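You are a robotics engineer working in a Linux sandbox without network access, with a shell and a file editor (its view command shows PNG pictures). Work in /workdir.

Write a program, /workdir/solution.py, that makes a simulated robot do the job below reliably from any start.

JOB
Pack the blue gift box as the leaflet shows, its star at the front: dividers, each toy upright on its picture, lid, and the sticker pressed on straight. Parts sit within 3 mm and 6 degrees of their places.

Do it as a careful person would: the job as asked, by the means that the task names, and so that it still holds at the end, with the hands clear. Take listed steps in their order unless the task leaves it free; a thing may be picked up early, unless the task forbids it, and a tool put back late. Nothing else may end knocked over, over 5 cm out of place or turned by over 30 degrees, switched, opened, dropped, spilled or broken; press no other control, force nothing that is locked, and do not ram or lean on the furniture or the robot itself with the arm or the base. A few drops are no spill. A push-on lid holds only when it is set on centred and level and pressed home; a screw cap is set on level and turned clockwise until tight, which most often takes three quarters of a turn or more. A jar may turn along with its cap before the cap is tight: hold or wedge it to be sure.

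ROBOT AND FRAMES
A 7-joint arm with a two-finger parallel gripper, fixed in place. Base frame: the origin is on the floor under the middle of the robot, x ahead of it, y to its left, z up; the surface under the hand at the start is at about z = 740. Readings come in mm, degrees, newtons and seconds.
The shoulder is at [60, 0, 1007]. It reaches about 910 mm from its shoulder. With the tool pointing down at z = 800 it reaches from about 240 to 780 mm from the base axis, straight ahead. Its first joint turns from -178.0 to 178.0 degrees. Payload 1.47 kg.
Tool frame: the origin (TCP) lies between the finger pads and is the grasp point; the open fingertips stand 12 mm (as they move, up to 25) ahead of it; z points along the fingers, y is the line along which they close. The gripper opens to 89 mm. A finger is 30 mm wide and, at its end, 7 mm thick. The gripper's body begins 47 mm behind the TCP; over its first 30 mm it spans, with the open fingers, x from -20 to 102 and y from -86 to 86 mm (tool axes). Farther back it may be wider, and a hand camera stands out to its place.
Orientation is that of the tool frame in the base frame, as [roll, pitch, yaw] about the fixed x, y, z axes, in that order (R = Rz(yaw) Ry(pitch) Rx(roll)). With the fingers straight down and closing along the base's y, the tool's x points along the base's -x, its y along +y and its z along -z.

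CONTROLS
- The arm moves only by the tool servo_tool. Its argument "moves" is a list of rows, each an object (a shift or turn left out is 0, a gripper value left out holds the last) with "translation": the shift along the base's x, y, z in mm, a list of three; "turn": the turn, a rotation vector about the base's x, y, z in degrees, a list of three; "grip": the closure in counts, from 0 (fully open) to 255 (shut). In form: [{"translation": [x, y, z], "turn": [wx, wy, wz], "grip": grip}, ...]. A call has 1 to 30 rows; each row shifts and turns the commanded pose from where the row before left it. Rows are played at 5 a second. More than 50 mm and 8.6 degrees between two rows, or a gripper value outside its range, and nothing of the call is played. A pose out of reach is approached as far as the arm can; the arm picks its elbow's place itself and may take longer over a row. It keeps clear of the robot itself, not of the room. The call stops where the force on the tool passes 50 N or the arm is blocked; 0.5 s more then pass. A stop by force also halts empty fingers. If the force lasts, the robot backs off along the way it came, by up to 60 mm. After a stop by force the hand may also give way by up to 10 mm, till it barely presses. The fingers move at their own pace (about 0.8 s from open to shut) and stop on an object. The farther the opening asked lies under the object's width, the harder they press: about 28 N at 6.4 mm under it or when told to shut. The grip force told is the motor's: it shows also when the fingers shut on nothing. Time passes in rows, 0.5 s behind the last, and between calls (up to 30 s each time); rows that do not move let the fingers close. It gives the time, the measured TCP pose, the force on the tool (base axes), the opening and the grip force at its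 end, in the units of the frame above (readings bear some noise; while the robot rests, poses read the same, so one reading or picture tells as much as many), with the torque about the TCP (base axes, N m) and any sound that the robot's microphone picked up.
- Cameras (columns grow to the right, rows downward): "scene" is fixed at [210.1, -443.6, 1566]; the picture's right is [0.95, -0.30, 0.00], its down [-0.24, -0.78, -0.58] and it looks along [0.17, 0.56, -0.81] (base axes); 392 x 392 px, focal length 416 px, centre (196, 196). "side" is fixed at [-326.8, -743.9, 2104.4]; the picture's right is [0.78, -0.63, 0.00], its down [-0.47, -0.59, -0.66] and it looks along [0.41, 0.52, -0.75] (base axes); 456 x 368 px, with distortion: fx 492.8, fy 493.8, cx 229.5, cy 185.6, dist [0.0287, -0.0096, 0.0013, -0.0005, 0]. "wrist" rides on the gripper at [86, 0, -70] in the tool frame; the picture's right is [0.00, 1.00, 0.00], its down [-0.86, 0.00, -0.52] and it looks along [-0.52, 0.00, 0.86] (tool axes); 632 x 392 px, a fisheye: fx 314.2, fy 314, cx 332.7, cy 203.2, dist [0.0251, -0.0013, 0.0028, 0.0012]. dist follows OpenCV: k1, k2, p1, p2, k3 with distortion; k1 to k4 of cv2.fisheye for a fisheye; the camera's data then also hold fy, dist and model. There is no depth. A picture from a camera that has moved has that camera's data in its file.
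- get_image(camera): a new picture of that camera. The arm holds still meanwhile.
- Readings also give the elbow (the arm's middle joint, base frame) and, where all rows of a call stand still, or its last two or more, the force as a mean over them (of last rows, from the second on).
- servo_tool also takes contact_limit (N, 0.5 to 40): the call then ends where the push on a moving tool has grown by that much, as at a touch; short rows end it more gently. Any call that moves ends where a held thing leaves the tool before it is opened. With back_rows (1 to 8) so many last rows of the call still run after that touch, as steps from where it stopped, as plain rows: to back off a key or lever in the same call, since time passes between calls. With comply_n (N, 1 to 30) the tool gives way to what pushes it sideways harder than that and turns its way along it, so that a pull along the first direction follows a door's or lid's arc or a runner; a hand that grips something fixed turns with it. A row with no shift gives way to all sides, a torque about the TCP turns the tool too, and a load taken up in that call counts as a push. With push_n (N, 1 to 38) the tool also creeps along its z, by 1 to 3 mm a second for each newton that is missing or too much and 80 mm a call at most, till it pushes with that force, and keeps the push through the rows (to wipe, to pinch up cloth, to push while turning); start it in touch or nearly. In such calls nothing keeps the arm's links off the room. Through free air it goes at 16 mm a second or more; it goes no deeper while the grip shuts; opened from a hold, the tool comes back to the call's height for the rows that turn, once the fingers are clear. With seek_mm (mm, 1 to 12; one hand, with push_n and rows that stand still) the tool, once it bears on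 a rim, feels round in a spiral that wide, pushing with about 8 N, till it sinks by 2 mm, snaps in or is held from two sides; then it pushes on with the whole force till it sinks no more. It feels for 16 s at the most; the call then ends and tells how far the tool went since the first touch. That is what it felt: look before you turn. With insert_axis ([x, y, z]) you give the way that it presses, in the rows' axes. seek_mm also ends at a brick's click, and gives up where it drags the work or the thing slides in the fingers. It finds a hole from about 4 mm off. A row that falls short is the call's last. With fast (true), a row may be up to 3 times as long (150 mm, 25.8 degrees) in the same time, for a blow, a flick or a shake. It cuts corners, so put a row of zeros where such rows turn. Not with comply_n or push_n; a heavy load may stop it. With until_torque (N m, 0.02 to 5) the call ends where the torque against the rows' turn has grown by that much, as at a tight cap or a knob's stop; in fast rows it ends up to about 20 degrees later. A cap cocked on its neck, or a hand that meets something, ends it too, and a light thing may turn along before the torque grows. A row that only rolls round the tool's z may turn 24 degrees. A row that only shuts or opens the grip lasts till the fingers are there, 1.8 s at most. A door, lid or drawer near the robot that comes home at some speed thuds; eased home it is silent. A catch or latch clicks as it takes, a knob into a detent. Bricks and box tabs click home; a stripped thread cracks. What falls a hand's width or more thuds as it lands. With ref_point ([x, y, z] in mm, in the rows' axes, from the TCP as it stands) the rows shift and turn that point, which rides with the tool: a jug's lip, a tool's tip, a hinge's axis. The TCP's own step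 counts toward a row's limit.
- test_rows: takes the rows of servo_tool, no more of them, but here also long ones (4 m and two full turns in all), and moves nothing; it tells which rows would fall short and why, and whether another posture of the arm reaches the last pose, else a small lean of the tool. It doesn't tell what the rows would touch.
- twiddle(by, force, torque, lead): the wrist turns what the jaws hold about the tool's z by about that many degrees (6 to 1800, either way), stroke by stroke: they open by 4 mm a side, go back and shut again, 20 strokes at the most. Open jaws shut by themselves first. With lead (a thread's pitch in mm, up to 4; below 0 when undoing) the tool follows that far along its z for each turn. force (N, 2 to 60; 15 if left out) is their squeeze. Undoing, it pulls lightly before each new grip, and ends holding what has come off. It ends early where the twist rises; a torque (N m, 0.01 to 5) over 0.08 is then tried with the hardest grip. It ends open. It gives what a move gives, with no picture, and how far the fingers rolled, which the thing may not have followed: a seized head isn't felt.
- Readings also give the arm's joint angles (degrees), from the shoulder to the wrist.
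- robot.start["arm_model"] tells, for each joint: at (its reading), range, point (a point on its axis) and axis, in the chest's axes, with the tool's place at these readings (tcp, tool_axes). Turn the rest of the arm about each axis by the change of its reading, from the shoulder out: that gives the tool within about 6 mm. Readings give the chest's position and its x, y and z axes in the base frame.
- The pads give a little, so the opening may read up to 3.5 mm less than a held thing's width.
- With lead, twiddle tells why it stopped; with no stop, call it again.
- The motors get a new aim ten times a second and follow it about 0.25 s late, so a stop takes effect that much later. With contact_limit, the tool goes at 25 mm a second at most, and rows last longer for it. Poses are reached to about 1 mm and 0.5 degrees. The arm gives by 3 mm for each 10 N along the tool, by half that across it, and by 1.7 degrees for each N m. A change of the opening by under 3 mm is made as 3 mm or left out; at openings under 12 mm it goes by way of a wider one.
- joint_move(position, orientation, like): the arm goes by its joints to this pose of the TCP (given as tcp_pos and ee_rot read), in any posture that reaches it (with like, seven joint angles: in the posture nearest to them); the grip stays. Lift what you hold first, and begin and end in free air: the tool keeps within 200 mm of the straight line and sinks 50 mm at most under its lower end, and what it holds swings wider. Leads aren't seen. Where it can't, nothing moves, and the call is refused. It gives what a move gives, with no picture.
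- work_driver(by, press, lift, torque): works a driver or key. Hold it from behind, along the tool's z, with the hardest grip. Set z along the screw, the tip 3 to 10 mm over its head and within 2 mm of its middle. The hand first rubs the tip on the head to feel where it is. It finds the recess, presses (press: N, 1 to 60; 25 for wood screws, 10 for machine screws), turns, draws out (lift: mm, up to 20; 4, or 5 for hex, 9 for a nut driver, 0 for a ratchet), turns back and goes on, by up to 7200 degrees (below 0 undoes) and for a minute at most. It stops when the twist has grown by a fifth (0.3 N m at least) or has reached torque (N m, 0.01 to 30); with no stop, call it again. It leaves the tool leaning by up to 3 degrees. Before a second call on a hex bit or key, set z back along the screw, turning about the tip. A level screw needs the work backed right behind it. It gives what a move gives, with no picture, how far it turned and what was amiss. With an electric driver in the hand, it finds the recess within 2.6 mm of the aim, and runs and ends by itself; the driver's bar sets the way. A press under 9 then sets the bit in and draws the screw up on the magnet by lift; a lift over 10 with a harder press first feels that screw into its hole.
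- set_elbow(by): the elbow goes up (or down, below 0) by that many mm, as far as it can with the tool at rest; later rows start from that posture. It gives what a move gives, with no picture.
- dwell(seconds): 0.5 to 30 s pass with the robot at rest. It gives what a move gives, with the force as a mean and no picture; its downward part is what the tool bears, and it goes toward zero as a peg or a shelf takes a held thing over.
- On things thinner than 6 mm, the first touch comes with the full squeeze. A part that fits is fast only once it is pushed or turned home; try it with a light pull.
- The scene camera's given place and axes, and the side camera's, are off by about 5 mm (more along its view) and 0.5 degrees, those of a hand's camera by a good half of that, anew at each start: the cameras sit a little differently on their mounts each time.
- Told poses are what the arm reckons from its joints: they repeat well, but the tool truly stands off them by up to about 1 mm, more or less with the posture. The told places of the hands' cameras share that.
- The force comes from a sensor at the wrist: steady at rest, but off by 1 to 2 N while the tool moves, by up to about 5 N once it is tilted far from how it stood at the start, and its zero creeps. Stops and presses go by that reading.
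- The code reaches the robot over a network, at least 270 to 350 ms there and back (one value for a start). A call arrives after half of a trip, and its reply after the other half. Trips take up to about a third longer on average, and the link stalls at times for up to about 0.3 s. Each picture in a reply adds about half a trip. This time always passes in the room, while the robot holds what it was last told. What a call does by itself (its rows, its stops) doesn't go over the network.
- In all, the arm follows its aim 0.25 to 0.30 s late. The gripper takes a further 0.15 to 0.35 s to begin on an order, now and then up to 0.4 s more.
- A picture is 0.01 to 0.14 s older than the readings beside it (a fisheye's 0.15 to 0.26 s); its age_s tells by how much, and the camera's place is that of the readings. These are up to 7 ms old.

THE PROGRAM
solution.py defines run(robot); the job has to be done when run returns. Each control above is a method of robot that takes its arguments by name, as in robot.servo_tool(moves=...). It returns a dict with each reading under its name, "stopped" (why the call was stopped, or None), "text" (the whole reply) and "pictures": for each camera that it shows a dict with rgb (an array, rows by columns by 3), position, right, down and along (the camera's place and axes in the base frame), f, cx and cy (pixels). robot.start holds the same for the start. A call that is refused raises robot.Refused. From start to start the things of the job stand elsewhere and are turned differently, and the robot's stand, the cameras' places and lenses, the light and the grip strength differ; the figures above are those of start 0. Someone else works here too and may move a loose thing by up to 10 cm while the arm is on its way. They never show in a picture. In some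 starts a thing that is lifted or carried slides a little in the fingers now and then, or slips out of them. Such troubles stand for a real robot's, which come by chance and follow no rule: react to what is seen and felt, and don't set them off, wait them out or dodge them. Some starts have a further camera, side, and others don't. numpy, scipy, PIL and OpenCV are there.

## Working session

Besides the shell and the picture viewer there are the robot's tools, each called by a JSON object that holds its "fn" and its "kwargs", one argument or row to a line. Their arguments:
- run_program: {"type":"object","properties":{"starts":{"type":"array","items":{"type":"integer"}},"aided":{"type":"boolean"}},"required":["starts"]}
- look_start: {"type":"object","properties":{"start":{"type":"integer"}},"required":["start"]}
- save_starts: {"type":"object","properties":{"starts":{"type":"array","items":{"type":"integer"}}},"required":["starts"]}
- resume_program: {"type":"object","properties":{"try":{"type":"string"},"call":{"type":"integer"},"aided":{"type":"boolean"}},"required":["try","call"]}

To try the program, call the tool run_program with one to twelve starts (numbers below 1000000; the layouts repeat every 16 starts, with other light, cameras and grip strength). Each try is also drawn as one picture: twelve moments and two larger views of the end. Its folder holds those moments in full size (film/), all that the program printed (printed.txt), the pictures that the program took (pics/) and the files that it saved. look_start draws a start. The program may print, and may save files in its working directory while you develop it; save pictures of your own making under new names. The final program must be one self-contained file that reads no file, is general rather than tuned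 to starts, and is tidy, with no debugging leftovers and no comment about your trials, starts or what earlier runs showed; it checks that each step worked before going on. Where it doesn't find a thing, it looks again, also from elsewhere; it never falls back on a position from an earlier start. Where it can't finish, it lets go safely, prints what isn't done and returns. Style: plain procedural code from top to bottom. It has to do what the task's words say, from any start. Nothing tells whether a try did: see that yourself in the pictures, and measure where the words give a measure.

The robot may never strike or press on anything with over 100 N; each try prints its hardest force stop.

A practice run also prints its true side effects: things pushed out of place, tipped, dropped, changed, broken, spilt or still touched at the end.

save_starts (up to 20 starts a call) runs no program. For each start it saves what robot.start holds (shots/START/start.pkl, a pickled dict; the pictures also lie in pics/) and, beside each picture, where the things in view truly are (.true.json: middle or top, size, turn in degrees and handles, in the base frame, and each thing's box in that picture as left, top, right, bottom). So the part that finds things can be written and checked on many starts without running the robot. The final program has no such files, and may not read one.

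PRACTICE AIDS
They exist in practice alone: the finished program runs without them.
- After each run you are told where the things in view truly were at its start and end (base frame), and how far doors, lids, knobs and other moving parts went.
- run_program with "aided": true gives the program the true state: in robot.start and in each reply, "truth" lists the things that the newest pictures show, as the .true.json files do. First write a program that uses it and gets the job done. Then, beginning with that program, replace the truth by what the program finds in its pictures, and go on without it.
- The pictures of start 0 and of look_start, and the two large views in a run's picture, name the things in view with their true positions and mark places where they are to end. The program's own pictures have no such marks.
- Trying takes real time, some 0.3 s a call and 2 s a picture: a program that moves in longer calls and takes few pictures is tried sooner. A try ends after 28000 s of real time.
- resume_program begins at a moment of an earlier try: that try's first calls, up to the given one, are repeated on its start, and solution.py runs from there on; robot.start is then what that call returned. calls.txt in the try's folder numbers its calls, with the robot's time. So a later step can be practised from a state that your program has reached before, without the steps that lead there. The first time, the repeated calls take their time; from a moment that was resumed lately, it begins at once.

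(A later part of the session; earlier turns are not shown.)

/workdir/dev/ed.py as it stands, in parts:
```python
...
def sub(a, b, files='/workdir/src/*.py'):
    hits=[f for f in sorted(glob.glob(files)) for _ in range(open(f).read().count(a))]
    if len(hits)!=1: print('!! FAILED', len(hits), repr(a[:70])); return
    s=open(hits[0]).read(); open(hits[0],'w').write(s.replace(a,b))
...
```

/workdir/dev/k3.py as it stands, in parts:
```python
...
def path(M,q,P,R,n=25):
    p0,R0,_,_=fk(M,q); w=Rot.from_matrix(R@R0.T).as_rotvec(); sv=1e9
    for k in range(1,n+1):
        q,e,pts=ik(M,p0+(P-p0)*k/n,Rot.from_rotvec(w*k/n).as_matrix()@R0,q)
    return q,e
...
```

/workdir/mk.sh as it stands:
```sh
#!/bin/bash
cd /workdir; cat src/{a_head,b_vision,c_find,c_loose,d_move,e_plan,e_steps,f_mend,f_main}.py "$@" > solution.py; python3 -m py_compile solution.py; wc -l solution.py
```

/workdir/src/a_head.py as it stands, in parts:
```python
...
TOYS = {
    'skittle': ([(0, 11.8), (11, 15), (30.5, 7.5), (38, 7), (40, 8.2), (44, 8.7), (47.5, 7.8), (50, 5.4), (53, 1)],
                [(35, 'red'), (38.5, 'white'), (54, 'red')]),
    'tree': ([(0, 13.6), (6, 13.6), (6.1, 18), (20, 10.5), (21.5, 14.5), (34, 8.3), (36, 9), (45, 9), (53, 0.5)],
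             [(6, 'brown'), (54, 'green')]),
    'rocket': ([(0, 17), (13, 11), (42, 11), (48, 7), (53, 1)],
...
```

```bash
cd /workdir; cat src/f_mend.py src/f_main.py; cat dev/dbg.py dev/drop.py dev/x4.py dev/x5.py dev/show.sh dev/ed.py; ls runs | tail -5
```

```text
# ---------------------------------------------------------------- putting right what has fallen

def likely_places(views, kind):
    """Where to look for a fallen thing: where the views show its colours, where it has been, and in the box."""
    leaflet = [(W['seen']['leaflet'], FOOTPRINTS['leaflet'])]
    places = [pose[0] for pose, _ in scan(views, kind, 6 if kind in TOYS else 2, leaflet)]
    places += [poses[kind][0] for poses in (W['seen'], W['home']) if kind in poses]
    if kind in TOYS:
        others = [pose[0] for name, pose in W['seen'].items() if name in TOYS and name != kind]
        cells = outward(W['seen']['box'], [(x, y, 30) for x, y in CELLS])
        return places + [cell for cell in cells if all(np.linalg.norm(cell - other) > 20 for other in others)]
    return places + [W['seen']['box'][0]]


def search(robot, kind):
    """Finds a toy, a divider or the lid, however it lies."""
    found = []
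    for views in outlooks(robot, kind):
        tried = []
        for guess, score in ranked(any_pose(views, kind, place) for place in likely_places(views, kind)):
            new = all(np.linalg.norm(guess[0] - place) > 20 for place in tried)
            if new and len(tried) < 3 and score > 0.12:
                tried.append(guess[0])
                found = ranked(found + [any_pose(views_about(robot, guess[0], 240), kind, guess[0])])
                if found[0][1] > 0.55:
                    return found[0][0]
    require(found and found[0][1] > (0.2 if kind in TOYS else 0.4), f'the {kind} was not found')
    return found[0][0]


def set_down(robot, tool, wider, asides=(0,)):
    """Carries the load to a tool pose, lowers it until it bears and opens the fingers. It feels for a slot to the sides."""
    travel(robot, raised(tool, 85))
    move(robot, raised(tool, 60))
    for aside in asides:
        aim = outward(tool, (0, aside, 0)), tool[1]
        if aside:
            follow(robot, [raised(ARM['aim'], 4), raised(aim, ARM['aim'][0][2] + 4 - aim[0][2])], 3)
        if sink(robot, aim) < 6:
            break
    W['seen'][LOAD['kind']] = compose(ARM['aim'], LOAD['held'])
    LOAD.clear()
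    grip(robot, ARM['width'] + wider)


def put_back(robot):
    """Returns the load to where it stood at first."""
    home = W['home'][LOAD['kind']]
    around = obstacles(LOAD['kind'], home[0])
    tools = [compose(turned(home, yaw * UP), inverse(LOAD['held'])) for yaw in (0, 180)]
    tool = min(tools, key=lambda one: awkwardness(one, 0, around[around[:, 2] > home[0][2] + 5]))
    set_down(robot, tool, 12, (0, 1, -1, 6.5) if LOAD['kind'] in DIVIDERS else (0,))
    let_go(robot, 0)


def toy_rest(kind):
    """The tool pose that stands the held toy on a free spot, or else lays it there so that the next hold can."""
    held, opening = LOAD['held'], ARM['width'] + 16
    slopes = {pitch: tilt(compose((UP, pointing(0, pitch)), held)) for pitch in range(PITCHES[0], PITCHES[1] + 1)}
    stands = min(slopes.values()) < 12
    pitch = min(slopes, key=lambda pitch: abs(slopes[pitch] - 90 * (not stands)) + abs(pitch) / 20)
    homes = np.array([pose[0] for name, pose in W['home'].items() if name in TOYS])
    options = []
    for spot in np.unique((homes[:, None] + homes).reshape(-1, 3) / 2, axis=0):
        around = obstacles(kind, spot)
        crowding = max(60 - np.linalg.norm((around[0] - spot)[:2]), 0) ** 2 / 3
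        for yaw in range(0, 360, 30):
            toy = spot, pointing(yaw, pitch) @ held[1]
            tool = compose(raised(toy, W['table'] - toy_foot(kind, toy)), inverse(held))
            tool = kept_above(tool, opening, W['table'])
            cost = awkwardness(tool, opening, around) + crowding + np.linalg.norm(spot - np.median(homes, 0)) / 5
            if not stands:
                cost += min(awkwardness(tips_at(spot - 16 * UP, pointing(heading(toy[1][:, 2]) + side, lean), 30), 40, around)
                            for side, lean in ((0, -45), (180, 45)))
            options.append((tool, -cost))
    return ranked(options)[0][0]


def right_toy(robot, kind, pose):
    """Takes a toy one step toward standing. True where it stands."""
    floor = W['table'] + 4 * within_box(pose[0])
    pose = (pose[0], np.eye(3)) if tilt(pose) < 10 else pose
    gap = toy_foot(kind, pose) - floor
    W['seen'][kind] = pose = raised(pose, -gap * (gap < 5))
    if tilt(pose) > 0:
        path, opening, pose, _ = best_hold(kind, toy_holds(kind, pose), obstacles(kind, pose[0]))
        open_to(robot, opening)
        take(robot, kind, pose, path, 6)
        set_down(robot, toy_rest(kind), 16)
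        let_go(robot, 0)
    return tilt(pose) == 0


def shove(robot, kind, pose):
    """Pushes a divider along its length. False, with nothing done, where that would not make room for a hold."""
    around = obstacles(kind, pose[0])
    options = []
    for side, distance in product((-1, 1), (27, 54, 81)):
        way = unit(side * pose[1][:, 0] * [1, 1, 0])
        hold = best_hold(kind, divider_holds(kind, (pose[0] + distance * way, pose[1])), around)
        end = outward(pose, grid((-side * DIVIDERS[kind][0] / 2,), (0,), (0, -18, -36)))
        tips = np.append(end[1, :2], max(end[:, 2].min() - 2, W['table'] + 0.5))
        for yaw, aside in product(range(0, 360, 90), (0, -0.4, 0.4, -0.8, 0.8)):
            ahead, across = (7, 15) if yaw % 180 else (15, 7)
            behind = tips - ahead * way + aside * across * np.cross(UP, way)
            path = [tips_at(behind + along * way, pointing(heading(way) + yaw), 0) for along in np.linspace(-7, distance, 4)]
            if min(hold[3], *(clearance(tool, 0, around) for tool in path)) > 1:
                cost = awkwardness(hold[0][1], hold[1], around) + awkwardness(path[-1], 0, around)
                options.append((path, -cost - 3 * distance - 20 * abs(aside)))
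    if options:
        start, *_, finish = ranked(options)[0][0]
        open_to(robot, 0)
        travel(robot, raised(start, 80))
        move(robot, start, 5, contact_limit=4)
        move(robot, (ARM['aim'][0] + finish[0] - start[0], start[1]), 3, contact_limit=6)
        lift(robot, 80)
    return bool(options)


def lay_on_rim(robot, kind):
    """Lays the held divider across a corner of the box's rim, where a finger can get under its inner edge."""
    by_faces = ARM['width'] < 10
    held = other_edge(LOAD['held']) if by_faces else LOAD['held']
    around = obstacles(kind, W['seen']['box'][0])
    options = []
    for x, y, face in product((-1, 1), repeat=3):
        inside = unit(np.array([-x, -y, 0.0]))
        rest = compose(W['seen']['box'], ([85 * x, 76 * y, 63.5] + 66 * inside,
                                          np.array([np.cross(face * UP, inside), face * UP, inside]).T))
        scoops = [scoop(rest, 0, -45 * face, side, 0) for side in (0, 180)]
        (_, entry, shut), risen = scoops[0]
        tool = compose(risen if by_faces else rest, inverse(held))
        cost = awkwardness(raised(tool, 20), 26, around) + min(awkwardness(path[1], 26, around) for path, _ in scoops)
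        options.append(((tool, entry[0] - shut[0], risen[1][:, 2]), -cost - 1e6 * (tilt(tool) < 110)))
    tool, down, out = ranked(options)[0][0]
    set_down(robot, tool, 23 if by_faces else 10)
    if by_faces:
        follow(robot, [(tool[0] + down, tool[1]), (tool[0] + down + 35 * out, tool[1])], 3, contact_limit=8)
    let_go(robot, 0)


def right_divider(robot, kind, pose):
    """Takes a divider one step toward standing where the hand can take it in the usual way. True where it does."""
    around = obstacles(kind, pose[0])
    if tilt(pose) < 6 and abs(pose[1][2, 0]) < 0.03 and clearance(divider_grasp(pose), 20, around) > 2:
        W['seen'][kind] = pose[0], about_z(heading(pose[1][:, 0]))
        return True
    path, opening, gripped, gap = best_hold(kind, divider_holds(kind, pose), around)
    if gap < 1.5 and shove(robot, kind, pose):
        return False
    open_to(robot, opening)
    take(robot, kind, gripped, path, 1.5)
    if ARM['width'] < 10 and LOAD['held'][1][2, 2] < 0:
        put_back(robot)
        return True
    lay_on_rim(robot, kind)
    return False


def right_lid(robot, kind, pose):
    """Sets the lid back on the table, unless it lies there."""
    if tilt(pose) < 3 and pose[0][2] < W['table'] + 4:
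        W['seen'][kind] = upright(*pose[0][:2], 0, heading(pose[1][:, 0]))
        return True
    require(tilt(pose) < 50, 'the lid lies where the hand cannot take it')
    on_lid = compose(inverse(W['home'][kind]), lid_grasp(W['home'][kind]))
    grasp = min((compose(turned(pose, yaw * UP), on_lid) for yaw in (0, 180)), key=lambda tool: abs(roll(tool)))
    open_to(robot, 40)
    take(robot, kind, pose, [backed(grasp, 28), grasp], 12)
    put_back(robot)
    return True


def recover(robot, kind):
    """Finds a thing that no longer stands where it stood, and works on it until it stands. Gives its pose."""
    step = right_toy if kind in TOYS else right_divider if kind in DIVIDERS else right_lid
    W['fallen'].add(kind)
    for _ in range(6):
        if kind != 'lid':
            find_box(robot)
        W['seen'][kind] = search(robot, kind)
        if step(robot, kind, W['seen'][kind]):
            W['fallen'].remove(kind)
            return W['seen'][kind]
    raise Trouble(f'the {kind} could not be put right')


# ---------------------------------------------------------------- the job

def persist(robot, step, *arguments):
    """Does a step. Where it goes wrong, frees the hand and tries again."""
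    for left in range(5, -1, -1):
        try:
            return step(robot, *arguments)
        except (Trouble, ValueError, robot.Refused):
            try:
                free_hand(robot)
            except Trouble:
                let_go(robot, 10)
            if not left:
                raise


def run(robot):
    note(robot.start)
    to_do = ['dividers', 'toys', 'lid', 'sticker']
    try:
        persist(robot, study_table)
        for kind in DIVIDERS:
            persist(robot, fit_divider, kind)
        to_do.remove('dividers')
        # The second round finds any toy that was pushed off its picture in the meantime.
        for kind in 2 * list(W['cells']):
            persist(robot, pack_toy, kind)
        to_do.remove('toys')
        persist(robot, close_lid)
        persist(robot, press_lid)
        to_do.remove('lid')
        persist(robot, lay_sticker)
        require(persist(robot, press_sticker), 'the sticker is not straight on its place')
        print('The gift box is packed.')
    except (Trouble, ValueError, robot.Refused) as trouble:
        if LOAD:
            let_go(robot, 30)
        print(f'Not done: {", ".join(to_do)}, because {trouble}.')


# ======== practice wrapper
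import pickle, sys, time
np.set_printoptions(precision=1, suppress=True, linewidth=200)
_LOG = open('log.txt', 'w'); _N = {'pic': 0, 'call': 0, 'truth': [], 'all': {}}
def _log(*a): print(*a, file=_LOG, flush=True)
def _p(pose): return None if pose is None else f"{pose[0]} {Rotation.from_matrix(pose[1]).as_euler('xyz', degrees=True)}"
def _chain():
    f = sys._getframe(2); o = []
    while f and f.f_code.co_name not in ('run', '_run'):
        if f.f_code.co_name[0] not in '<_' and f.f_code.co_name not in ('follow', 'g', 'look', 'look_from', 'persist'): o.append(f.f_code.co_name)
        f = f.f_back
    return '<'.join(o[:3])
def _nm(k): return ('long' if DIVIDERS[k][0] > 160 else 'short') + ' divider' if k in DIVIDERS else k.replace('free end', 'sticker')
def _held():
    T = [t for t in _N['truth'] if LOAD and _nm(LOAD['kind']) in t['name']]
    if not T: return ''
    t = min(T, key=lambda t: np.linalg.norm(t['centre'] - outward(ARM['pose'], (0, 0, 30))))
    return f"HELD {t['name']} {inward(ARM['pose'], t['centre'])} tilt {t['tilt']} w {ARM['width']}"
class _Spy:
    def __init__(s, r): s.r = r; s.start = r.start; s.Refused = r.Refused
    def __getattr__(s, n):
        def call(**k):
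            _N['call'] += 1
            try: r = getattr(s.r, n)(**k)
            except s.r.Refused as e:
                _N['call'] -= 1; _log('  REFUSED', n, str(e)[:160], k if n == 'joint_move' else ''); raise
            if n == 'get_image':
                name = f"p{_N['pic']:03d}"; _N['pic'] += 1; _N['truth'] = r.get('truth', [])
                pickle.dump(dict(r, p=ARM['pose'][0], R=ARM['pose'][1], width=ARM['width'], W={k: v for k, v in W.items() if k != 'survey'}, LOAD=dict(LOAD), call=_N['call']), open(name + '.pkl', 'wb'))
                _log(f"#{_N['call']} {name}", _chain(), _held())
            else:
                snd = [l for l in r['text'].split('\n') if 'sound' in l or 'heard' in l]
                _log(f" #{_N['call']} {r['time_s']:.0f}s", _chain(), r['tcp_pos'], 'F', r['contact_force'], 'w', r['width'], 'q', [int(a) for a in r['joint angles']], *(['STOP', r['stopped'][15:50]] if r['stopped'] else []), *snd)
                if snd or (r['stopped'] and 'contact_limit' not in k): print('!', _N['call'], _chain(), LOAD.get('kind'), round(r['tcp_pos'][2]), (r['stopped'] or '')[15:45], *snd)
            return r
        return call
def _wrap(name, fmt):
    if name not in globals(): return
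    f = globals()[name]
    def g(*a, **k):
        r = f(*a, **k); _log('   ', name, fmt(r, *a)); return r
    globals()[name] = g
def _tr(kind, pose):
    t = [t for t in _N['truth'] if _nm(kind) in t['name']]
    if not t or pose is None: return ''
    t = min(t, key=lambda t: np.linalg.norm(t['centre'] - pose[0])); return f"TRUE {t['centre']} {t['yaw']} tilt {t['tilt']}"
def _rel(kind):
    b = [t for t in _N['truth'] if 'gift box' in t['name']]; t = [t for t in _N['truth'] if kind in t['name']]
    if not b or not t: return None
    box = W['seen']['box']
    return box[1].T @ (np.array(t[0]['centre']) - b[0]['centre'])
_wrap('refit', lambda r, v, kind, pose, *a: f"{kind} {_p(r)} d {None if r is None else inward(pose, r[0])} q {_N.get('q', 0):.2f} {_tr(kind, r or pose)}")
_wrap('measure_load', lambda r, v: f"{LOAD['kind']} {_p(LOAD['held'])}")
_wrap('seek', lambda r, v, kind, *a: f"{kind} {[(p[0][:2].round().tolist(), round(float(q), 2)) for p, q in r[:3]]}")
_wrap('study_table', lambda r, *a: f"{W['mount']} {_p(W['seen']['box'])} {list(W['cells'])}")
_wrap('find_toy', lambda r, robot, kind: f"{kind} {(r := np.linalg.norm(r)):.1f} " + (f"ERR {inward(W['seen']['box'], W['seen'][kind][0])[:2] - W['cells'][kind]} true {None if _rel(kind) is None else _rel(kind)[:2] - W['cells'][kind]}" if r < 30 else ''))
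for _n in ('sink', 'press'): _wrap(_n, lambda r, *a: f'{r:.1f}')
for _n in ('slip_between_walls', 'divider_seated', 'lid_seated'): _wrap(_n, lambda r, *a: r)
for _n in ('fit_edges', 'fit_toy'):
    def _g(*a, _f=globals()[_n], **k):
        r = _f(*a, **k); _N['q'] = r[1]; return r
    globals()[_n] = _g
def _sticker(r, *a):
    t = [t for t in _N['truth'] if 'sticker' in t['name']]; b = [t for t in _N['truth'] if 'lid' in t['name']]; R = W['seen']['box'][1]
    if t and b: print('sticker true', (R.T @ (np.array(t[0]['centre']) - b[0]['centre']) - [53, -47, 0])[:2], int(wrap(t[0]['yaw'] - heading(R[:, 0])).round()), t[0]['foot_top_z'], 'lid', b[0]['foot_top_z'], 'flip', W['flip'], 'lays', _N.get('lays'))
_wrap('press_sticker', _sticker)
def _rf(v, kind, pose, *a, _f=refit):
    r = _f(v, kind, pose, *a)
    if kind == 'free end' or kind == 'sticker' and W['closed'] and within_box(pose[0]): _N.setdefault('lays', []).append(r and inward(pose, r[0])[:2].round(1).tolist())
    return r
refit = _rf
def _toys(robot, _f=close_lid):
    if 'said' not in _N:
        _N['said'] = 1; print('toys', ' '.join(f"{k[:4]} {v}" for k, v in _N['all'].items()), 'table', round(W['table'], 1))
    return _f(robot)
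close_lid = _toys
def _ft(robot, kind, _f=find_toy):
    r = _f(robot, kind); e = _rel(kind)
    if 1.6 < np.linalg.norm(r) < 8: print('A', kind, f"{np.linalg.norm(r):.1f}/{np.nan if e is None else np.linalg.norm(e[:2] - W['cells'][kind]):.1f}")
    _N['all'][kind] = f"{np.linalg.norm(r):.1f}/{np.nan if e is None else np.linalg.norm(e[:2] - W['cells'][kind]):.1f}"
    return r
find_toy = _ft
def _se(robot, kind, _f=search):
    P = _f(robot, kind); c = outward(P, (0, 0, -18 if kind in DIVIDERS else 22 if kind == 'lid' else 0))
    t = min([t for t in _N['truth'] if _nm(kind) in t['name']], key=lambda t: np.linalg.norm(t['centre'] - c), default=None)
    print('S', _N['call'], kind, 'box' * int(within_box(c)), f"z{c[2] - W['table']:.0f} t{tilt(P):.0f}", t and f"e{np.linalg.norm(t['centre'] - c):.0f} t{t['tilt']}")
    return P
search = _se
def _bh(kind, holds, around, _f=best_hold):
    h = _f(kind, holds, around)
    if h and sys._getframe(1).f_code.co_name != 'shove': print(f" H c{h[3]:.0f} o{h[1]:.0f} lean{180 - tilt(h[0][1]):.0f} z{compose(inverse(h[0][1]), h[2])[1][2, 2]:.1f}")
    return h
best_hold = _bh
_wrap('any_pose', lambda r, v, kind, place: f"{kind} {place} -> {_p(r[0])} {r[1]:.2f}")
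for _n in ('shove', 'lay_on_rim', 'put_back'):
    def _g(*a, _f=globals()[_n], _n=_n):
        print(' ', _n, _N['call'], end=' '); r = _f(*a); print('' if r is None else r); return r
    globals()[_n] = _g
def _init(s, text):
    Exception.__init__(s, text); print('T', _N['call'], text); _log('TROUBLE', text)
Trouble.__init__ = _init
_run = run
def run(robot):
    t = time.process_time()
    try: _run(_Spy(robot))
    except Trouble as e: print("GAVE UP", e)
    except SystemExit: pass
    finally: print('cpu', round(time.process_time() - t), 'pics', _N['pic'])


# ======== practice: forced drops
_DONE = set(); EARLY = 0.3
def _rng(robot):
    if 'rng' not in globals(): globals()['rng'] = np.random.default_rng(int(robot.start['pictures']['wrist']['rgb'].sum()))
def take(robot, kind, pose, path, narrowest, _f=take):
    _rng(robot)
    if kind in _DONE or kind not in DROP or kind in W['fallen'] or rng.uniform() > EARLY: return _f(robot, kind, pose, path, narrowest)
    _DONE.add(kind)
    if rng.uniform() > CHANCE: return _f(robot, kind, pose, path, narrowest)
    seize(robot, kind, pose, path, narrowest); lift(robot, rng.uniform(25, 70), 8)
    move(robot, (ARM['aim'][0] + rng.normal(0, 2, 3), turn(np.append(rng.normal(0, 4, 2), 0)) @ ARM['aim'][1]))
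    robot.servo_tool(moves=[{'translation': [0, 0, 6], 'grip': 60}] * 5)
    print('DROP early', kind)
    note(robot.servo_tool(moves=[{'grip': 255}]))
def carry(robot, pose, _f=carry):
    kind = LOAD['kind']
    _rng(robot)
    if kind in _DONE or kind not in DROP or kind in W['fallen'] or kind == 'sticker': return _f(robot, pose)
    _DONE.add(kind)
    if rng.uniform() > CHANCE: return _f(robot, pose)
    start = ARM['aim']; part = rng.uniform(0.05, 1.0) ** 0.8
    spin = bearing(pose[0]) - bearing(start[0]) - roll(pose) + roll(start)
    rel = Rotation.from_matrix(about_z(-spin) @ pose[1] @ start[1].T).as_rotvec(degrees=True)
    mid = start[0] + part * (pose[0] - start[0]), turn(np.append(rng.normal(0, 8 if kind in TOYS else 2, 2), 0)) @ about_z(spin * part) @ turn(rel * part) @ start[1]
    d = unit(pose[0] - start[0]) * 20
    _f(robot, (mid[0] - 3 * d, mid[1]))
    robot.servo_tool(moves=[{'translation': d.tolist()}] * 3 + [{'translation': d.tolist(), 'grip': 60}] * 2)
    print('DROP', kind, round(part, 2))
    note(robot.servo_tool(moves=[{'grip': 255}]))
DROP = list(TOYS); CHANCE = 0.6
def close_lid(robot): raise SystemExit
DROP = list(DIVIDERS); CHANCE = 1.0
def pack_toy(robot, kind): raise SystemExit
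show () 
{ 
    grep -n "" runs/$1/log.txt | sed -E 's/ q \[[^]]*\]//; s/ +/ /g; s/\[ /[/g' | awk -v a="#$2 " -v n=$3 'index($0,a)&&!f{f=1} f&&n-->0' | cut -c1-${4:-165};
    echo
}
import glob
def sub(a, b, files='/workdir/src/*.py'):
    hits=[f for f in sorted(glob.glob(files)) for _ in range(open(f).read().count(a))]
    if len(hits)!=1: print('!! FAILED', len(hits), repr(a[:70])); return
    s=open(hits[0]).read(); open(hits[0],'w').write(s.replace(a,b))
def redef(name, text):
    """replace a top-level function (text '' removes it)"""
    import re
    for f in sorted(glob.glob('/workdir/src/*.py')):
        s=open(f).read(); m=re.search(r'^def %s\(.*?(?=^\S|\Z)'%name, s.replace('\ndef %s('%name,'\ndef %s('%name), re.S|re.M)
        i=s.find('\ndef %s('%name)
        if i<0: continue
        m=re.search(r'\n\n\n(?=\S)', s[i+1:]); j=i+1+m.start() if m else len(s.rstrip('\n'))
        s=s[:i+1]+text.strip('\n')+s[j:] if text else s[:i-2]+s[j:]
        open(f,'w').write(s); return
    print('!! NO DEF', name)
039_start230
039_start231
039_start232
039_start233
039_start234
```

```bash
cd /workdir; cat dev/t34.py; python3 - <<'E'
import sys; sys.path.insert(0,'dev')
from ed import *
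sub("(0.2 if kind in TOYS else 0.4)", "(0.2 if kind in TOYS else 0.28)")
E
./mk.sh
```

```text
from t32 import *
def groups(prefix):
    for d in sorted(glob.glob(f'/workdir/runs/{prefix}_start*')):
        run=d.split('/')[-1]; pics=[]; n=0
        for l in open(d+'/log.txt'):
            m=re.match(r'#\d+ (p\d+) (\S+)',l)
            if m: pics.append((m[1],m[2]))
            m=re.match(r'\s+any_pose (\w+ divider) \[(.*?)\]',l)
            if m and len(pics)>=4 and all('views_about' in p[1] for p in pics[-4:]):
                yield run,m[1],[p[0] for p in pics[-4:]],'far' if 'outlooks' in pics[-1][1] else 'near'; pics=[]
if __name__=='__main__':
  C=list(groups(sys.argv[1])); par=int(sys.argv[2]); seen=set()
  for i,(run,kind,ps,how) in enumerate(C):
    V=[lw(f'{run}/{p}') for p in ps[-1:]]; t=fallen(V,kind)
    if t is None: continue
    key=(run,tuple(t['centre']),how)
    if key in seen: continue
    V=[lw(f'{run}/{p}') for p in ps]; near=np.mean([eye(v)[0] for v in V],0)*[1,1,0]+[0,0,760]
    if np.linalg.norm((near-t['centre'])[:2])>90: continue
    seen.add(key)
    if len(seen)%2!=par: continue
    P,s=any_pose(V,kind,near); e=np.linalg.norm(outward(P,(0,0,-18))-t['centre'])
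    print(run[-3:],ps[0],how,kind[:5],'box' if within_box(np.array(t['centre'])) else '   ',f"d {np.linalg.norm((near-t['centre'])[:2]):.0f} z {t['centre'][2]-740:.0f} e {e:.0f} tilt {tilt(P):.0f}/{t['tilt']} s {s:.2f} fill {face_share([without_lookalikes(v,kind) for v in V],kind,P):.2f}",'<<<'*int(e>4 or abs(tilt(P)-t['tilt'])>8),flush=True)
1801 solution.py
```

{"fn": "run_program", "kwargs": {
  "starts": [1000,1001,1002,1003]
}}

```text
start 1000: the program ran to its end; ended at 987 s after 538 calls; force stops 0; side effects: none; picture: runs/040_start1000/film.png
truly, at the start (base frame, mm): toy gift box middle [502.0, 277.0, 771.0], turned -96.0 degrees; long divider middle [330.0, 536.0, 763.0], turned -82.0 degrees; short divider middle [296.0, 531.0, 763.0], turned -82.0 degrees; long divider middle [397.0, 546.0, 763.0], turned -82.0 degrees; short divider middle [364.0, 541.0, 763.0], turned -82.0 degrees; wooden skittle middle [600.0, 86.0, 766.0], turned -174.0 degrees; wooden tree middle [313.0, 152.0, 766.0], turned 140.0 degrees; wooden rocket middle [316.0, 354.0, 766.0], turned -98.0 degrees; wooden bell middle [395.0, 46.0, 766.0], turned 126.0 degrees; wooden lighthouse middle [490.0, -126.0, 766.0], turned 26.0 degrees; wooden toadstool middle [308.0, 215.0, 766.0], turned -3.0 degrees; wooden drum middle [351.0, -74.0, 763.0], turned 168.0 degrees; wooden cupcake middle [348.0, -203.0, 766.0], turned -98.0 degrees; wooden tower middle [506.0, 94.0, 766.0], turned 84.0 degrees; ribboned lid middle [530.0, 542.0, 762.0], turned -92.0 degrees; gift sticker middle [593.0, -28.0, 816.0], turned -97.0 degrees
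truly, at the end (base frame, mm): toy gift box middle [510.0, 287.0, 771.0], turned -96.0 degrees; long divider middle [535.0, 285.0, 762.0], turned -96.0 degrees; short divider middle [513.0, 315.0, 762.0], turned 174.0 degrees; long divider middle [486.0, 290.0, 762.0], turned -96.0 degrees; short divider middle [508.0, 260.0, 762.0], turned 174.0 degrees; wooden skittle middle [563.0, 337.0, 770.0], turned 96.0 degrees; wooden tree middle [560.0, 281.0, 770.0], turned 110.0 degrees; wooden rocket middle [552.0, 228.0, 770.0], turned -159.0 degrees; wooden bell middle [515.0, 341.0, 770.0], turned -159.0 degrees; wooden lighthouse middle [509.0, 288.0, 770.0], turned 41.0 degrees; wooden toadstool middle [504.0, 234.0, 770.0], turned 42.0 degrees; wooden drum middle [466.0, 348.0, 767.0], turned -177.0 degrees; wooden cupcake middle [461.0, 293.0, 770.0], turned -69.0 degrees; wooden tower middle [454.0, 237.0, 770.0], turned 68.0 degrees; ribboned lid middle [510.0, 287.0, 806.0], turned -96.0 degrees; gift sticker middle [457.0, 243.0, 805.0], turned -96.0 degrees
Not done: sticker, because the sticker is not straight on its place.

start 1001: the program ran to its end; ended at 1017 s after 558 calls; force stops 0; side effects: none; picture: runs/040_start1001/film.png
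truly, at the start (base frame, mm): toy gift box middle [493.0, 156.0, 771.0], turned -84.0 degrees; long divider middle [333.0, 382.0, 763.0], turned -91.0 degrees; short divider middle [299.0, 382.0, 763.0], turned -91.0 degrees; long divider middle [401.0, 380.0, 763.0], turned -91.0 degrees; short divider middle [367.0, 381.0, 763.0], turned -91.0 degrees; wooden skittle middle [318.0, -296.0, 766.0], turned 100.0 degrees; wooden tree middle [405.0, -73.0, 766.0], turned -84.0 degrees; wooden rocket middle [362.0, 242.0, 766.0], turned 109.0 degrees; wooden bell middle [313.0, 169.0, 766.0], turned 150.0 degrees; wooden lighthouse middle [592.0, 294.0, 766.0], turned 68.0 degrees; wooden toadstool middle [491.0, -67.0, 766.0], turned 15.0 degrees; wooden drum middle [585.0, -16.0, 763.0], turned 92.0 degrees; wooden cupcake middle [356.0, 13.0, 766.0], turned 94.0 degrees; wooden tower middle [296.0, -158.0, 766.0], turned -62.0 degrees; ribboned lid middle [520.0, 432.0, 762.0], turned 92.0 degrees; gift sticker middle [538.0, -145.0, 816.0], turned -82.0 degrees
truly, at the end (base frame, mm): toy gift box middle [503.0, 166.0, 771.0], turned -84.0 degrees; long divider middle [527.0, 169.0, 762.0], turned -84.0 degrees; short divider middle [499.0, 194.0, 762.0], turned -174.0 degrees; long divider middle [478.0, 164.0, 762.0], turned -84.0 degrees; short divider middle [506.0, 139.0, 762.0], turned -174.0 degrees; wooden skittle middle [544.0, 228.0, 770.0], turned 160.0 degrees; wooden tree middle [552.0, 172.0, 770.0], turned -54.0 degrees; wooden rocket middle [557.0, 117.0, 770.0], turned 80.0 degrees; wooden bell middle [496.0, 221.0, 770.0], turned -150.0 degrees; wooden lighthouse middle [503.0, 167.0, 770.0], turned -7.0 degrees; wooden toadstool middle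 [509.0, 110.0, 770.0], turned 121.0 degrees; wooden drum middle [448.0, 216.0, 767.0], turned 166.0 degrees; wooden cupcake middle [454.0, 161.0, 770.0], turned 94.0 degrees; wooden tower middle [460.0, 106.0, 770.0], turned -18.0 degrees; ribboned lid middle [503.0, 166.0, 806.0], turned 96.0 degrees; gift sticker middle [461.0, 108.0, 805.0], turned -83.0 degrees
The gift box is packed.

start 1002: the program ran to its end; ended at 1346 s after 719 calls; force stops 0; side effects: none; picture: runs/040_start1002/film.png
truly, at the start (base frame, mm): toy gift box middle [327.0, 506.0, 771.0], turned 53.0 degrees; long divider middle [2.0, 618.0, 763.0], turned -55.0 degrees; short divider middle [-25.0, 598.0, 763.0], turned -55.0 degrees; long divider middle [58.0, 657.0, 763.0], turned -55.0 degrees; short divider middle [30.0, 637.0, 763.0], turned -55.0 degrees; wooden skittle middle [455.0, 76.0, 766.0], turned 45.0 degrees; wooden tree middle [571.0, 207.0, 766.0], turned -154.0 degrees; wooden rocket middle [460.0, 415.0, 766.0], turned -117.0 degrees; wooden bell middle [403.0, 314.0, 766.0], turned -69.0 degrees; wooden lighthouse middle [483.0, 352.0, 766.0], turned 127.0 degrees; wooden toadstool middle [274.0, 340.0, 766.0], turned -173.0 degrees; wooden drum middle [108.0, 407.0, 763.0], turned -103.0 degrees; wooden cupcake middle [330.0, 266.0, 766.0], turned -22.0 degrees; wooden tower middle [436.0, 247.0, 766.0], turned -173.0 degrees; ribboned lid middle [150.0, 739.0, 762.0], turned -45.0 degrees; gift sticker middle [596.0, 446.0, 816.0], turned -66.0 degrees
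truly, at the end (base frame, mm): toy gift box middle [327.0, 523.0, 771.0], turned 54.0 degrees; long divider middle [306.0, 537.0, 762.0], turned -125.0 degrees; short divider middle [310.0, 500.0, 762.0], turned -36.0 degrees; long divider middle [346.0, 508.0, 762.0], turned -126.0 degrees; short divider middle [342.0, 545.0, 762.0], turned -36.0 degrees; wooden skittle middle [255.0, 507.0, 770.0], turned -180.0 degrees; wooden tree middle [287.0, 552.0, 770.0], turned -34.0 degrees; wooden rocket middle [318.0, 597.0, 770.0], turned -9.0 degrees; wooden bell middle [294.0, 477.0, 770.0], turned -48.0 degrees; wooden lighthouse middle [328.0, 522.0, 770.0], turned -127.0 degrees; wooden toadstool middle [359.0, 568.0, 770.0], turned -173.0 degrees; wooden drum middle [335.0, 450.0, 767.0], turned -44.0 degrees; wooden cupcake middle [368.0, 494.0, 770.0], turned 126.0 degrees; wooden tower middle [400.0, 539.0, 770.0], turned -68.0 degrees; ribboned lid middle [327.0, 523.0, 806.0], turned -126.0 degrees; gift sticker middle [397.0, 540.0, 805.0], turned 54.0 degrees
The gift box is packed.

start 1003: the program ran to its end; ended at 1030 s after 553 calls; force stops 0; side effects: none; picture: runs/040_start1003/film.png
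truly, at the start (base frame, mm): toy gift box middle [270.0, 491.0, 771.0], turned 59.0 degrees; long divider middle [-12.0, 574.0, 763.0], turned -46.0 degrees; short divider middle [-37.0, 550.0, 763.0], turned -46.0 degrees; long divider middle [37.0, 620.0, 763.0], turned -46.0 degrees; short divider middle [12.0, 597.0, 763.0], turned -46.0 degrees; wooden skittle middle [142.0, 405.0, 766.0], turned 48.0 degrees; wooden tree middle [449.0, 295.0, 766.0], turned -93.0 degrees; wooden rocket middle [366.0, 199.0, 766.0], turned -135.0 degrees; wooden bell middle [446.0, 49.0, 766.0], turned 159.0 degrees; wooden lighthouse middle [453.0, 396.0, 766.0], turned 23.0 degrees; wooden toadstool middle [191.0, 339.0, 766.0], turned 101.0 degrees; wooden drum middle [350.0, 315.0, 763.0], turned -21.0 degrees; wooden cupcake middle [69.0, 471.0, 766.0], turned 167.0 degrees; wooden tower middle [540.0, 253.0, 766.0], turned -28.0 degrees; ribboned lid middle [155.0, 671.0, 762.0], turned -45.0 degrees; gift sticker middle [536.0, 325.0, 816.0], turned -50.0 degrees
truly, at the end (base frame, mm): toy gift box middle [275.0, 496.0, 771.0], turned 58.0 degrees; long divider middle [254.0, 509.0, 762.0], turned -122.0 degrees; short divider middle [289.0, 520.0, 762.0], turned -32.0 degrees; long divider middle [296.0, 483.0, 762.0], turned -122.0 degrees; short divider middle [261.0, 473.0, 762.0], turned -32.0 degrees; wooden skittle middle [205.0, 474.0, 770.0], turned 123.0 degrees; wooden tree middle [233.0, 522.0, 770.0], turned 12.0 degrees; wooden rocket middle [264.0, 569.0, 770.0], turned -15.0 degrees; wooden bell middle [246.0, 449.0, 770.0], turned -156.0 degrees; wooden lighthouse middle [274.0, 497.0, 770.0], turned 128.0 degrees; wooden toadstool middle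 [305.0, 543.0, 770.0], turned 86.0 degrees; wooden drum middle [289.0, 422.0, 767.0], turned 85.0 degrees; wooden cupcake middle [318.0, 470.0, 770.0], turned -134.0 degrees; wooden tower middle [348.0, 517.0, 770.0], turned 47.0 degrees; ribboned lid middle [275.0, 496.0, 806.0], turned -122.0 degrees; gift sticker middle [344.0, 517.0, 805.0], turned 58.0 degrees
The gift box is packed.
```

```bash
cd /workdir; cp solution.py final_fallback1.py; ls runs/040_start1000 runs/040_start1000/pics | tail -20; tail -75 runs/040_start1000/calls.txt | cut -c1-220
```

```text
491_wrist.json
491_wrist.png
500_wrist.json
500_wrist.png
517_wrist.json
517_wrist.png
519_wrist.json
519_wrist.png
528_wrist.json
528_wrist.png
531_wrist.json
531_wrist.png
533_wrist.json
533_wrist.png
536_wrist.json
536_wrist.png
546_wrist.json
546_wrist.png
592_wrist.json
592_wrist.png
463 849.5 s joint_move
464 851.4 s servo_tool
465 851.8 s get_image
466 853.2 s servo_tool
467 853.6 s get_image
468 855.4 s servo_tool
469 859.0 s servo_tool
470 861.7 s servo_tool
471 865.9 s servo_tool
472 867.7 s servo_tool
473 870.8 s servo_tool
474 874.6 s servo_tool
475 875.0 s get_image
476 878.7 s servo_tool
477 879.9 s servo_tool
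478 880.2 s get_image
479 881.6 s servo_tool
480 882.0 s get_image
481 889.2 s servo_tool
482 890.9 s servo_tool
483 891.3 s get_image
484 893.0 s servo_tool
485 895.8 s servo_tool
486 897.5 s servo_tool
487 899.0 s servo_tool
488 900.3 s servo_tool
489 902.0 s servo_tool
490 903.1 s servo_tool
491 905.1 s joint_move
492 906.4 s servo_tool
493 906.7 s get_image
494 909.5 s servo_tool
495 910.8 s servo_tool
496 912.8 s joint_move
497 914.1 s servo_tool
498 916.0 s servo_tool
499 919.2 s servo_tool
500 920.3 s servo_tool
501 921.4 s servo_tool
502 923.3 s servo_tool
503 926.3 s servo_tool
504 927.4 s servo_tool
505 928.4 s servo_tool
506 930.3 s servo_tool
507 933.2 s servo_tool
508 934.3 s servo_tool
509 935.4 s servo_tool
510 937.3 s servo_tool
511 940.4 s servo_tool
512 941.5 s servo_tool
513 942.6 s servo_tool
514 944.6 s servo_tool
515 947.8 s servo_tool
516 948.9 s servo_tool
517 949.9 s servo_tool
518 951.9 s servo_tool
519 955.0 s servo_tool
520 956.1 s servo_tool
521 957.2 s servo_tool
522 959.1 s servo_tool
523 962.1 s servo_tool
524 963.3 s servo_tool
525 964.4 s servo_tool
526 966.3 s servo_tool
527 969.2 s servo_tool
528 970.2 s servo_tool
529 971.8 s servo_tool
530 974.1 s servo_tool
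531 978.2 s servo_tool
532 979.3 s servo_tool
533 981.4 s servo_tool
534 982.7 s servo_tool
535 984.6 s joint_move
536 985.9 s servo_tool
537 986.2 s get_image
```

View /workdir/runs/040_start1000/film.png

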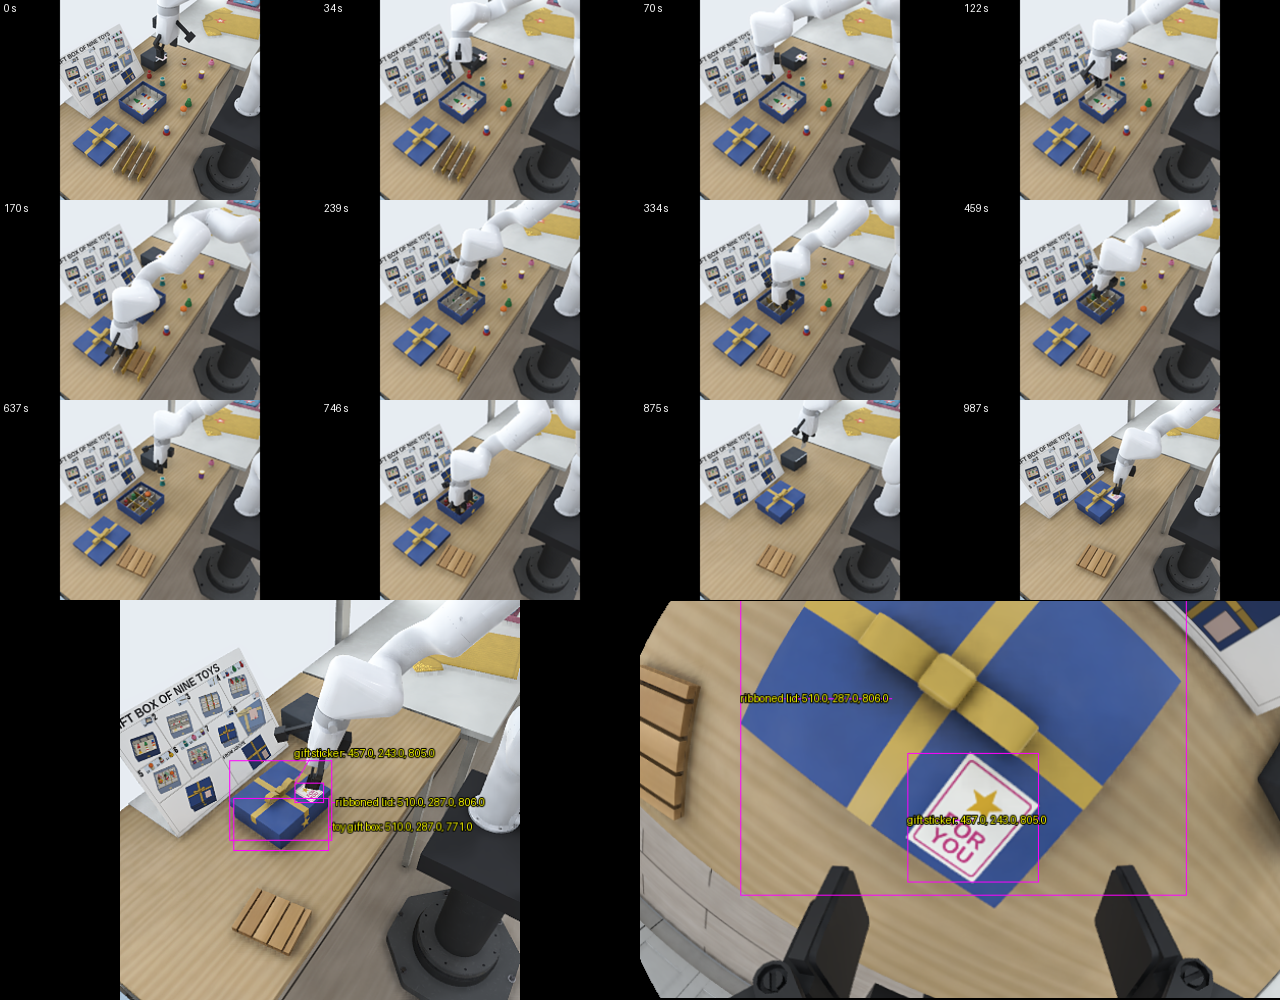

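```bash
cd /workdir; ls runs/040_start1000/pics/*.png | tail -9; python3 - <<'E'
import cv2, glob, numpy as np
fs=sorted(glob.glob('runs/040_start1000/pics/*.png'))[-8:]
ims=[cv2.imread(f) for f in fs]
for f,i in zip(fs,ims): cv2.putText(i,f[-13:-4],(5,20),0,0.6,(0,0,255),2)
cv2.imwrite('v/t.png',np.vstack([np.hstack(ims[k:k+2]) for k in range(0,8,2)]))
E
```

```text
runs/040_start1000/pics/500_wrist.png
runs/040_start1000/pics/517_wrist.png
runs/040_start1000/pics/519_wrist.png
runs/040_start1000/pics/528_wrist.png
runs/040_start1000/pics/531_wrist.png
runs/040_start1000/pics/533_wrist.png
runs/040_start1000/pics/536_wrist.png
runs/040_start1000/pics/546_wrist.png
runs/040_start1000/pics/592_wrist.png
```

View /workdir/v/t.png

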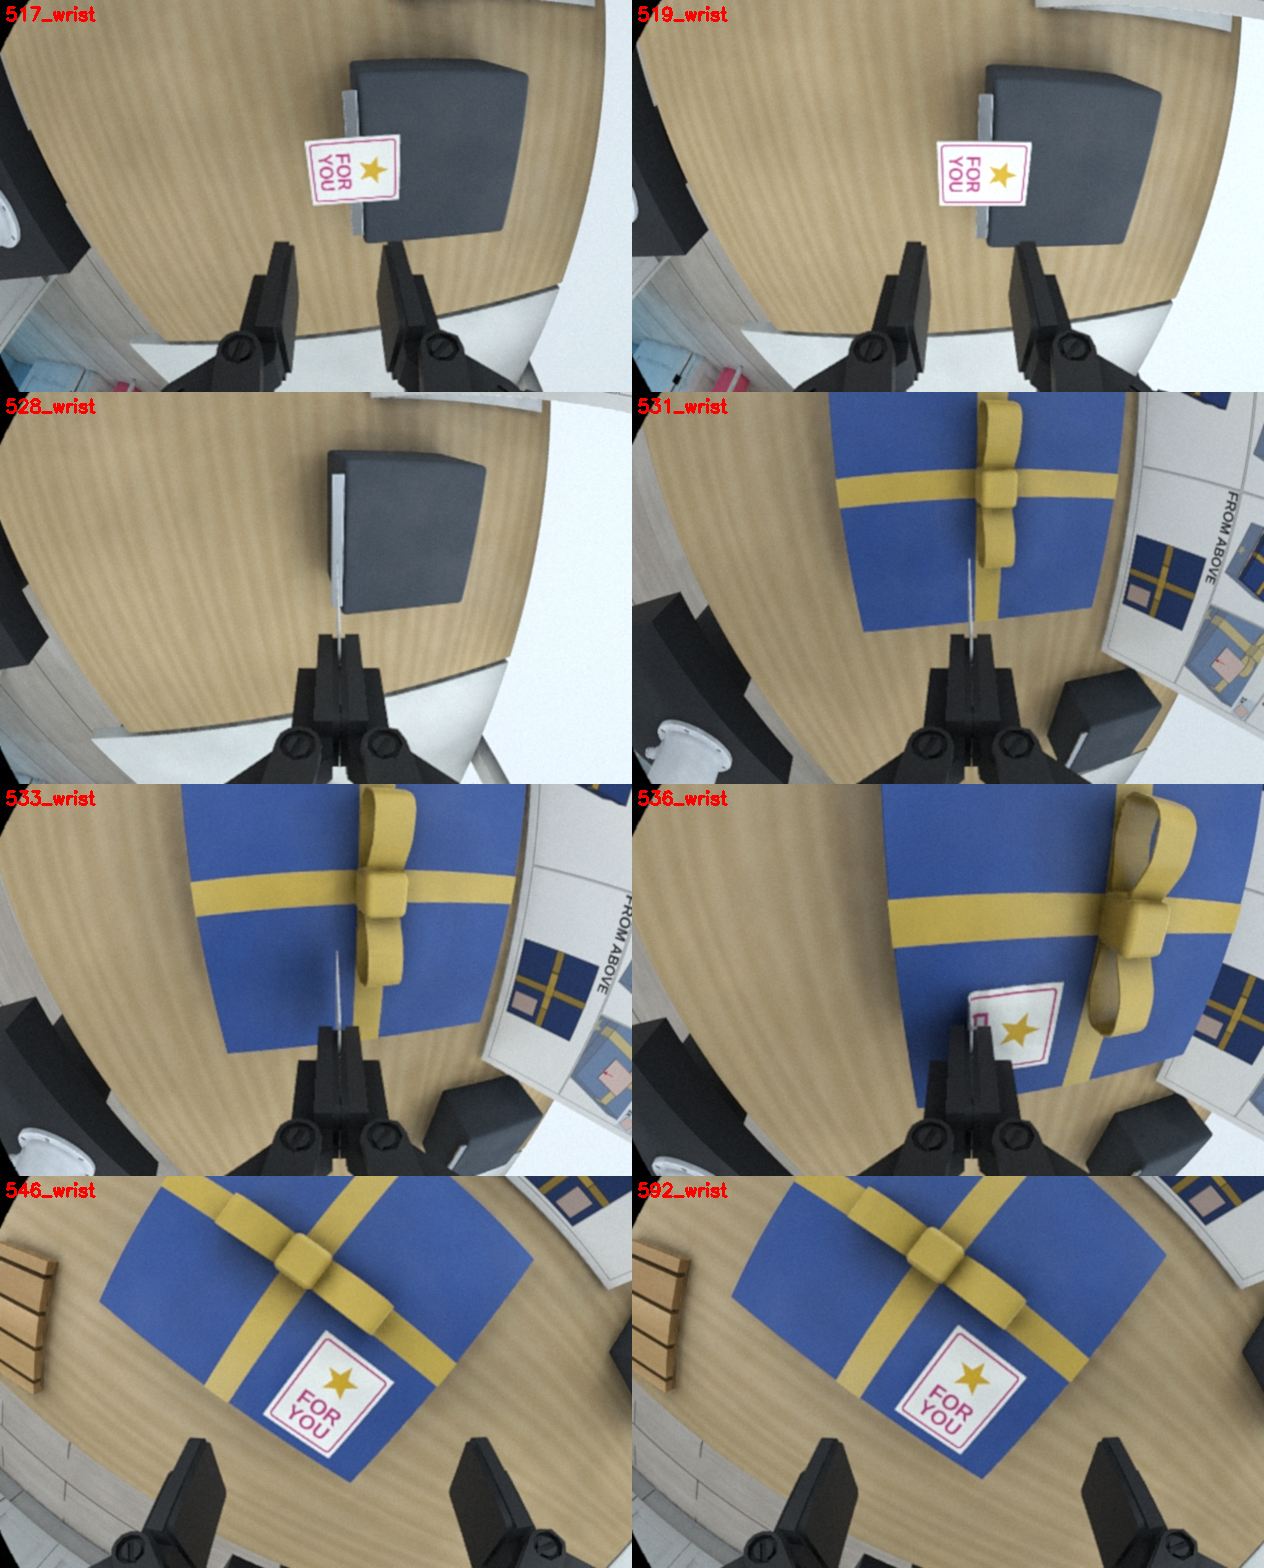

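```bash
cd /workdir; ./mk.sh dev/dbg.py
```

```text
1911 solution.py
```

{"fn": "run_program", "kwargs": {
  "starts": [1000],
  "aided": true
}}

```text
start 1000: the program ran to its end; ended at 1028 s after 565 calls; force stops 0; side effects: none; picture: runs/041_start1000/film.png
truly, at the start (base frame, mm): toy gift box middle [502.0, 277.0, 771.0], turned -96.0 degrees; long divider middle [330.0, 536.0, 763.0], turned -82.0 degrees; short divider middle [296.0, 531.0, 763.0], turned -82.0 degrees; long divider middle [397.0, 546.0, 763.0], turned -82.0 degrees; short divider middle [364.0, 541.0, 763.0], turned -82.0 degrees; wooden skittle middle [600.0, 86.0, 766.0], turned -174.0 degrees; wooden tree middle [313.0, 152.0, 766.0], turned 140.0 degrees; wooden rocket middle [316.0, 354.0, 766.0], turned -98.0 degrees; wooden bell middle [395.0, 46.0, 766.0], turned 126.0 degrees; wooden lighthouse middle [490.0, -126.0, 766.0], turned 26.0 degrees; wooden toadstool middle [308.0, 215.0, 766.0], turned -3.0 degrees; wooden drum middle [351.0, -74.0, 763.0], turned 168.0 degrees; wooden cupcake middle [348.0, -203.0, 766.0], turned -98.0 degrees; wooden tower middle [506.0, 94.0, 766.0], turned 84.0 degrees; ribboned lid middle [530.0, 542.0, 762.0], turned -92.0 degrees; gift sticker middle [593.0, -28.0, 816.0], turned -97.0 degrees
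truly, at the end (base frame, mm): toy gift box middle [437.0, 324.0, 771.0], turned -96.0 degrees; long divider middle [462.0, 322.0, 762.0], turned -96.0 degrees; short divider middle [440.0, 352.0, 762.0], turned 174.0 degrees; long divider middle [413.0, 327.0, 762.0], turned -96.0 degrees; short divider middle [434.0, 297.0, 762.0], turned 174.0 degrees; wooden skittle middle [492.0, 375.0, 770.0], turned 96.0 degrees; wooden tree middle [486.0, 320.0, 770.0], turned 111.0 degrees; wooden rocket middle [481.0, 264.0, 770.0], turned -127.0 degrees; wooden bell middle [443.0, 380.0, 770.0], turned -159.0 degrees; wooden lighthouse middle [438.0, 325.0, 770.0], turned 41.0 degrees; wooden toadstool middle [432.0, 269.0, 770.0], turned 42.0 degrees; wooden drum middle [393.0, 385.0, 767.0], turned -177.0 degrees; wooden cupcake middle [388.0, 329.0, 770.0], turned -68.0 degrees; wooden tower middle [383.0, 274.0, 770.0], turned 69.0 degrees; ribboned lid middle [437.0, 325.0, 806.0], turned -96.0 degrees; gift sticker middle [384.0, 276.0, 805.0], turned -96.0 degrees
toys rock 0.4/0.3 tree 0.5/0.9 skit 0.6/0.7 toad 0.4/0.5 ligh 1.0/1.4 bell 1.2/0.9 towe 0.6/0.5 cupc 0.9/0.4 drum 0.4/1.0 table 740.2
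sticker true [ 1.1 -0.8] 0 [805.0, 805.0] lid [784.0, 829.0] flip 0 lays [[1.3, 0.2], [1.2, -0.3], [1.2, -0.2]]
The gift box is packed.
cpu 54 pics 90
```

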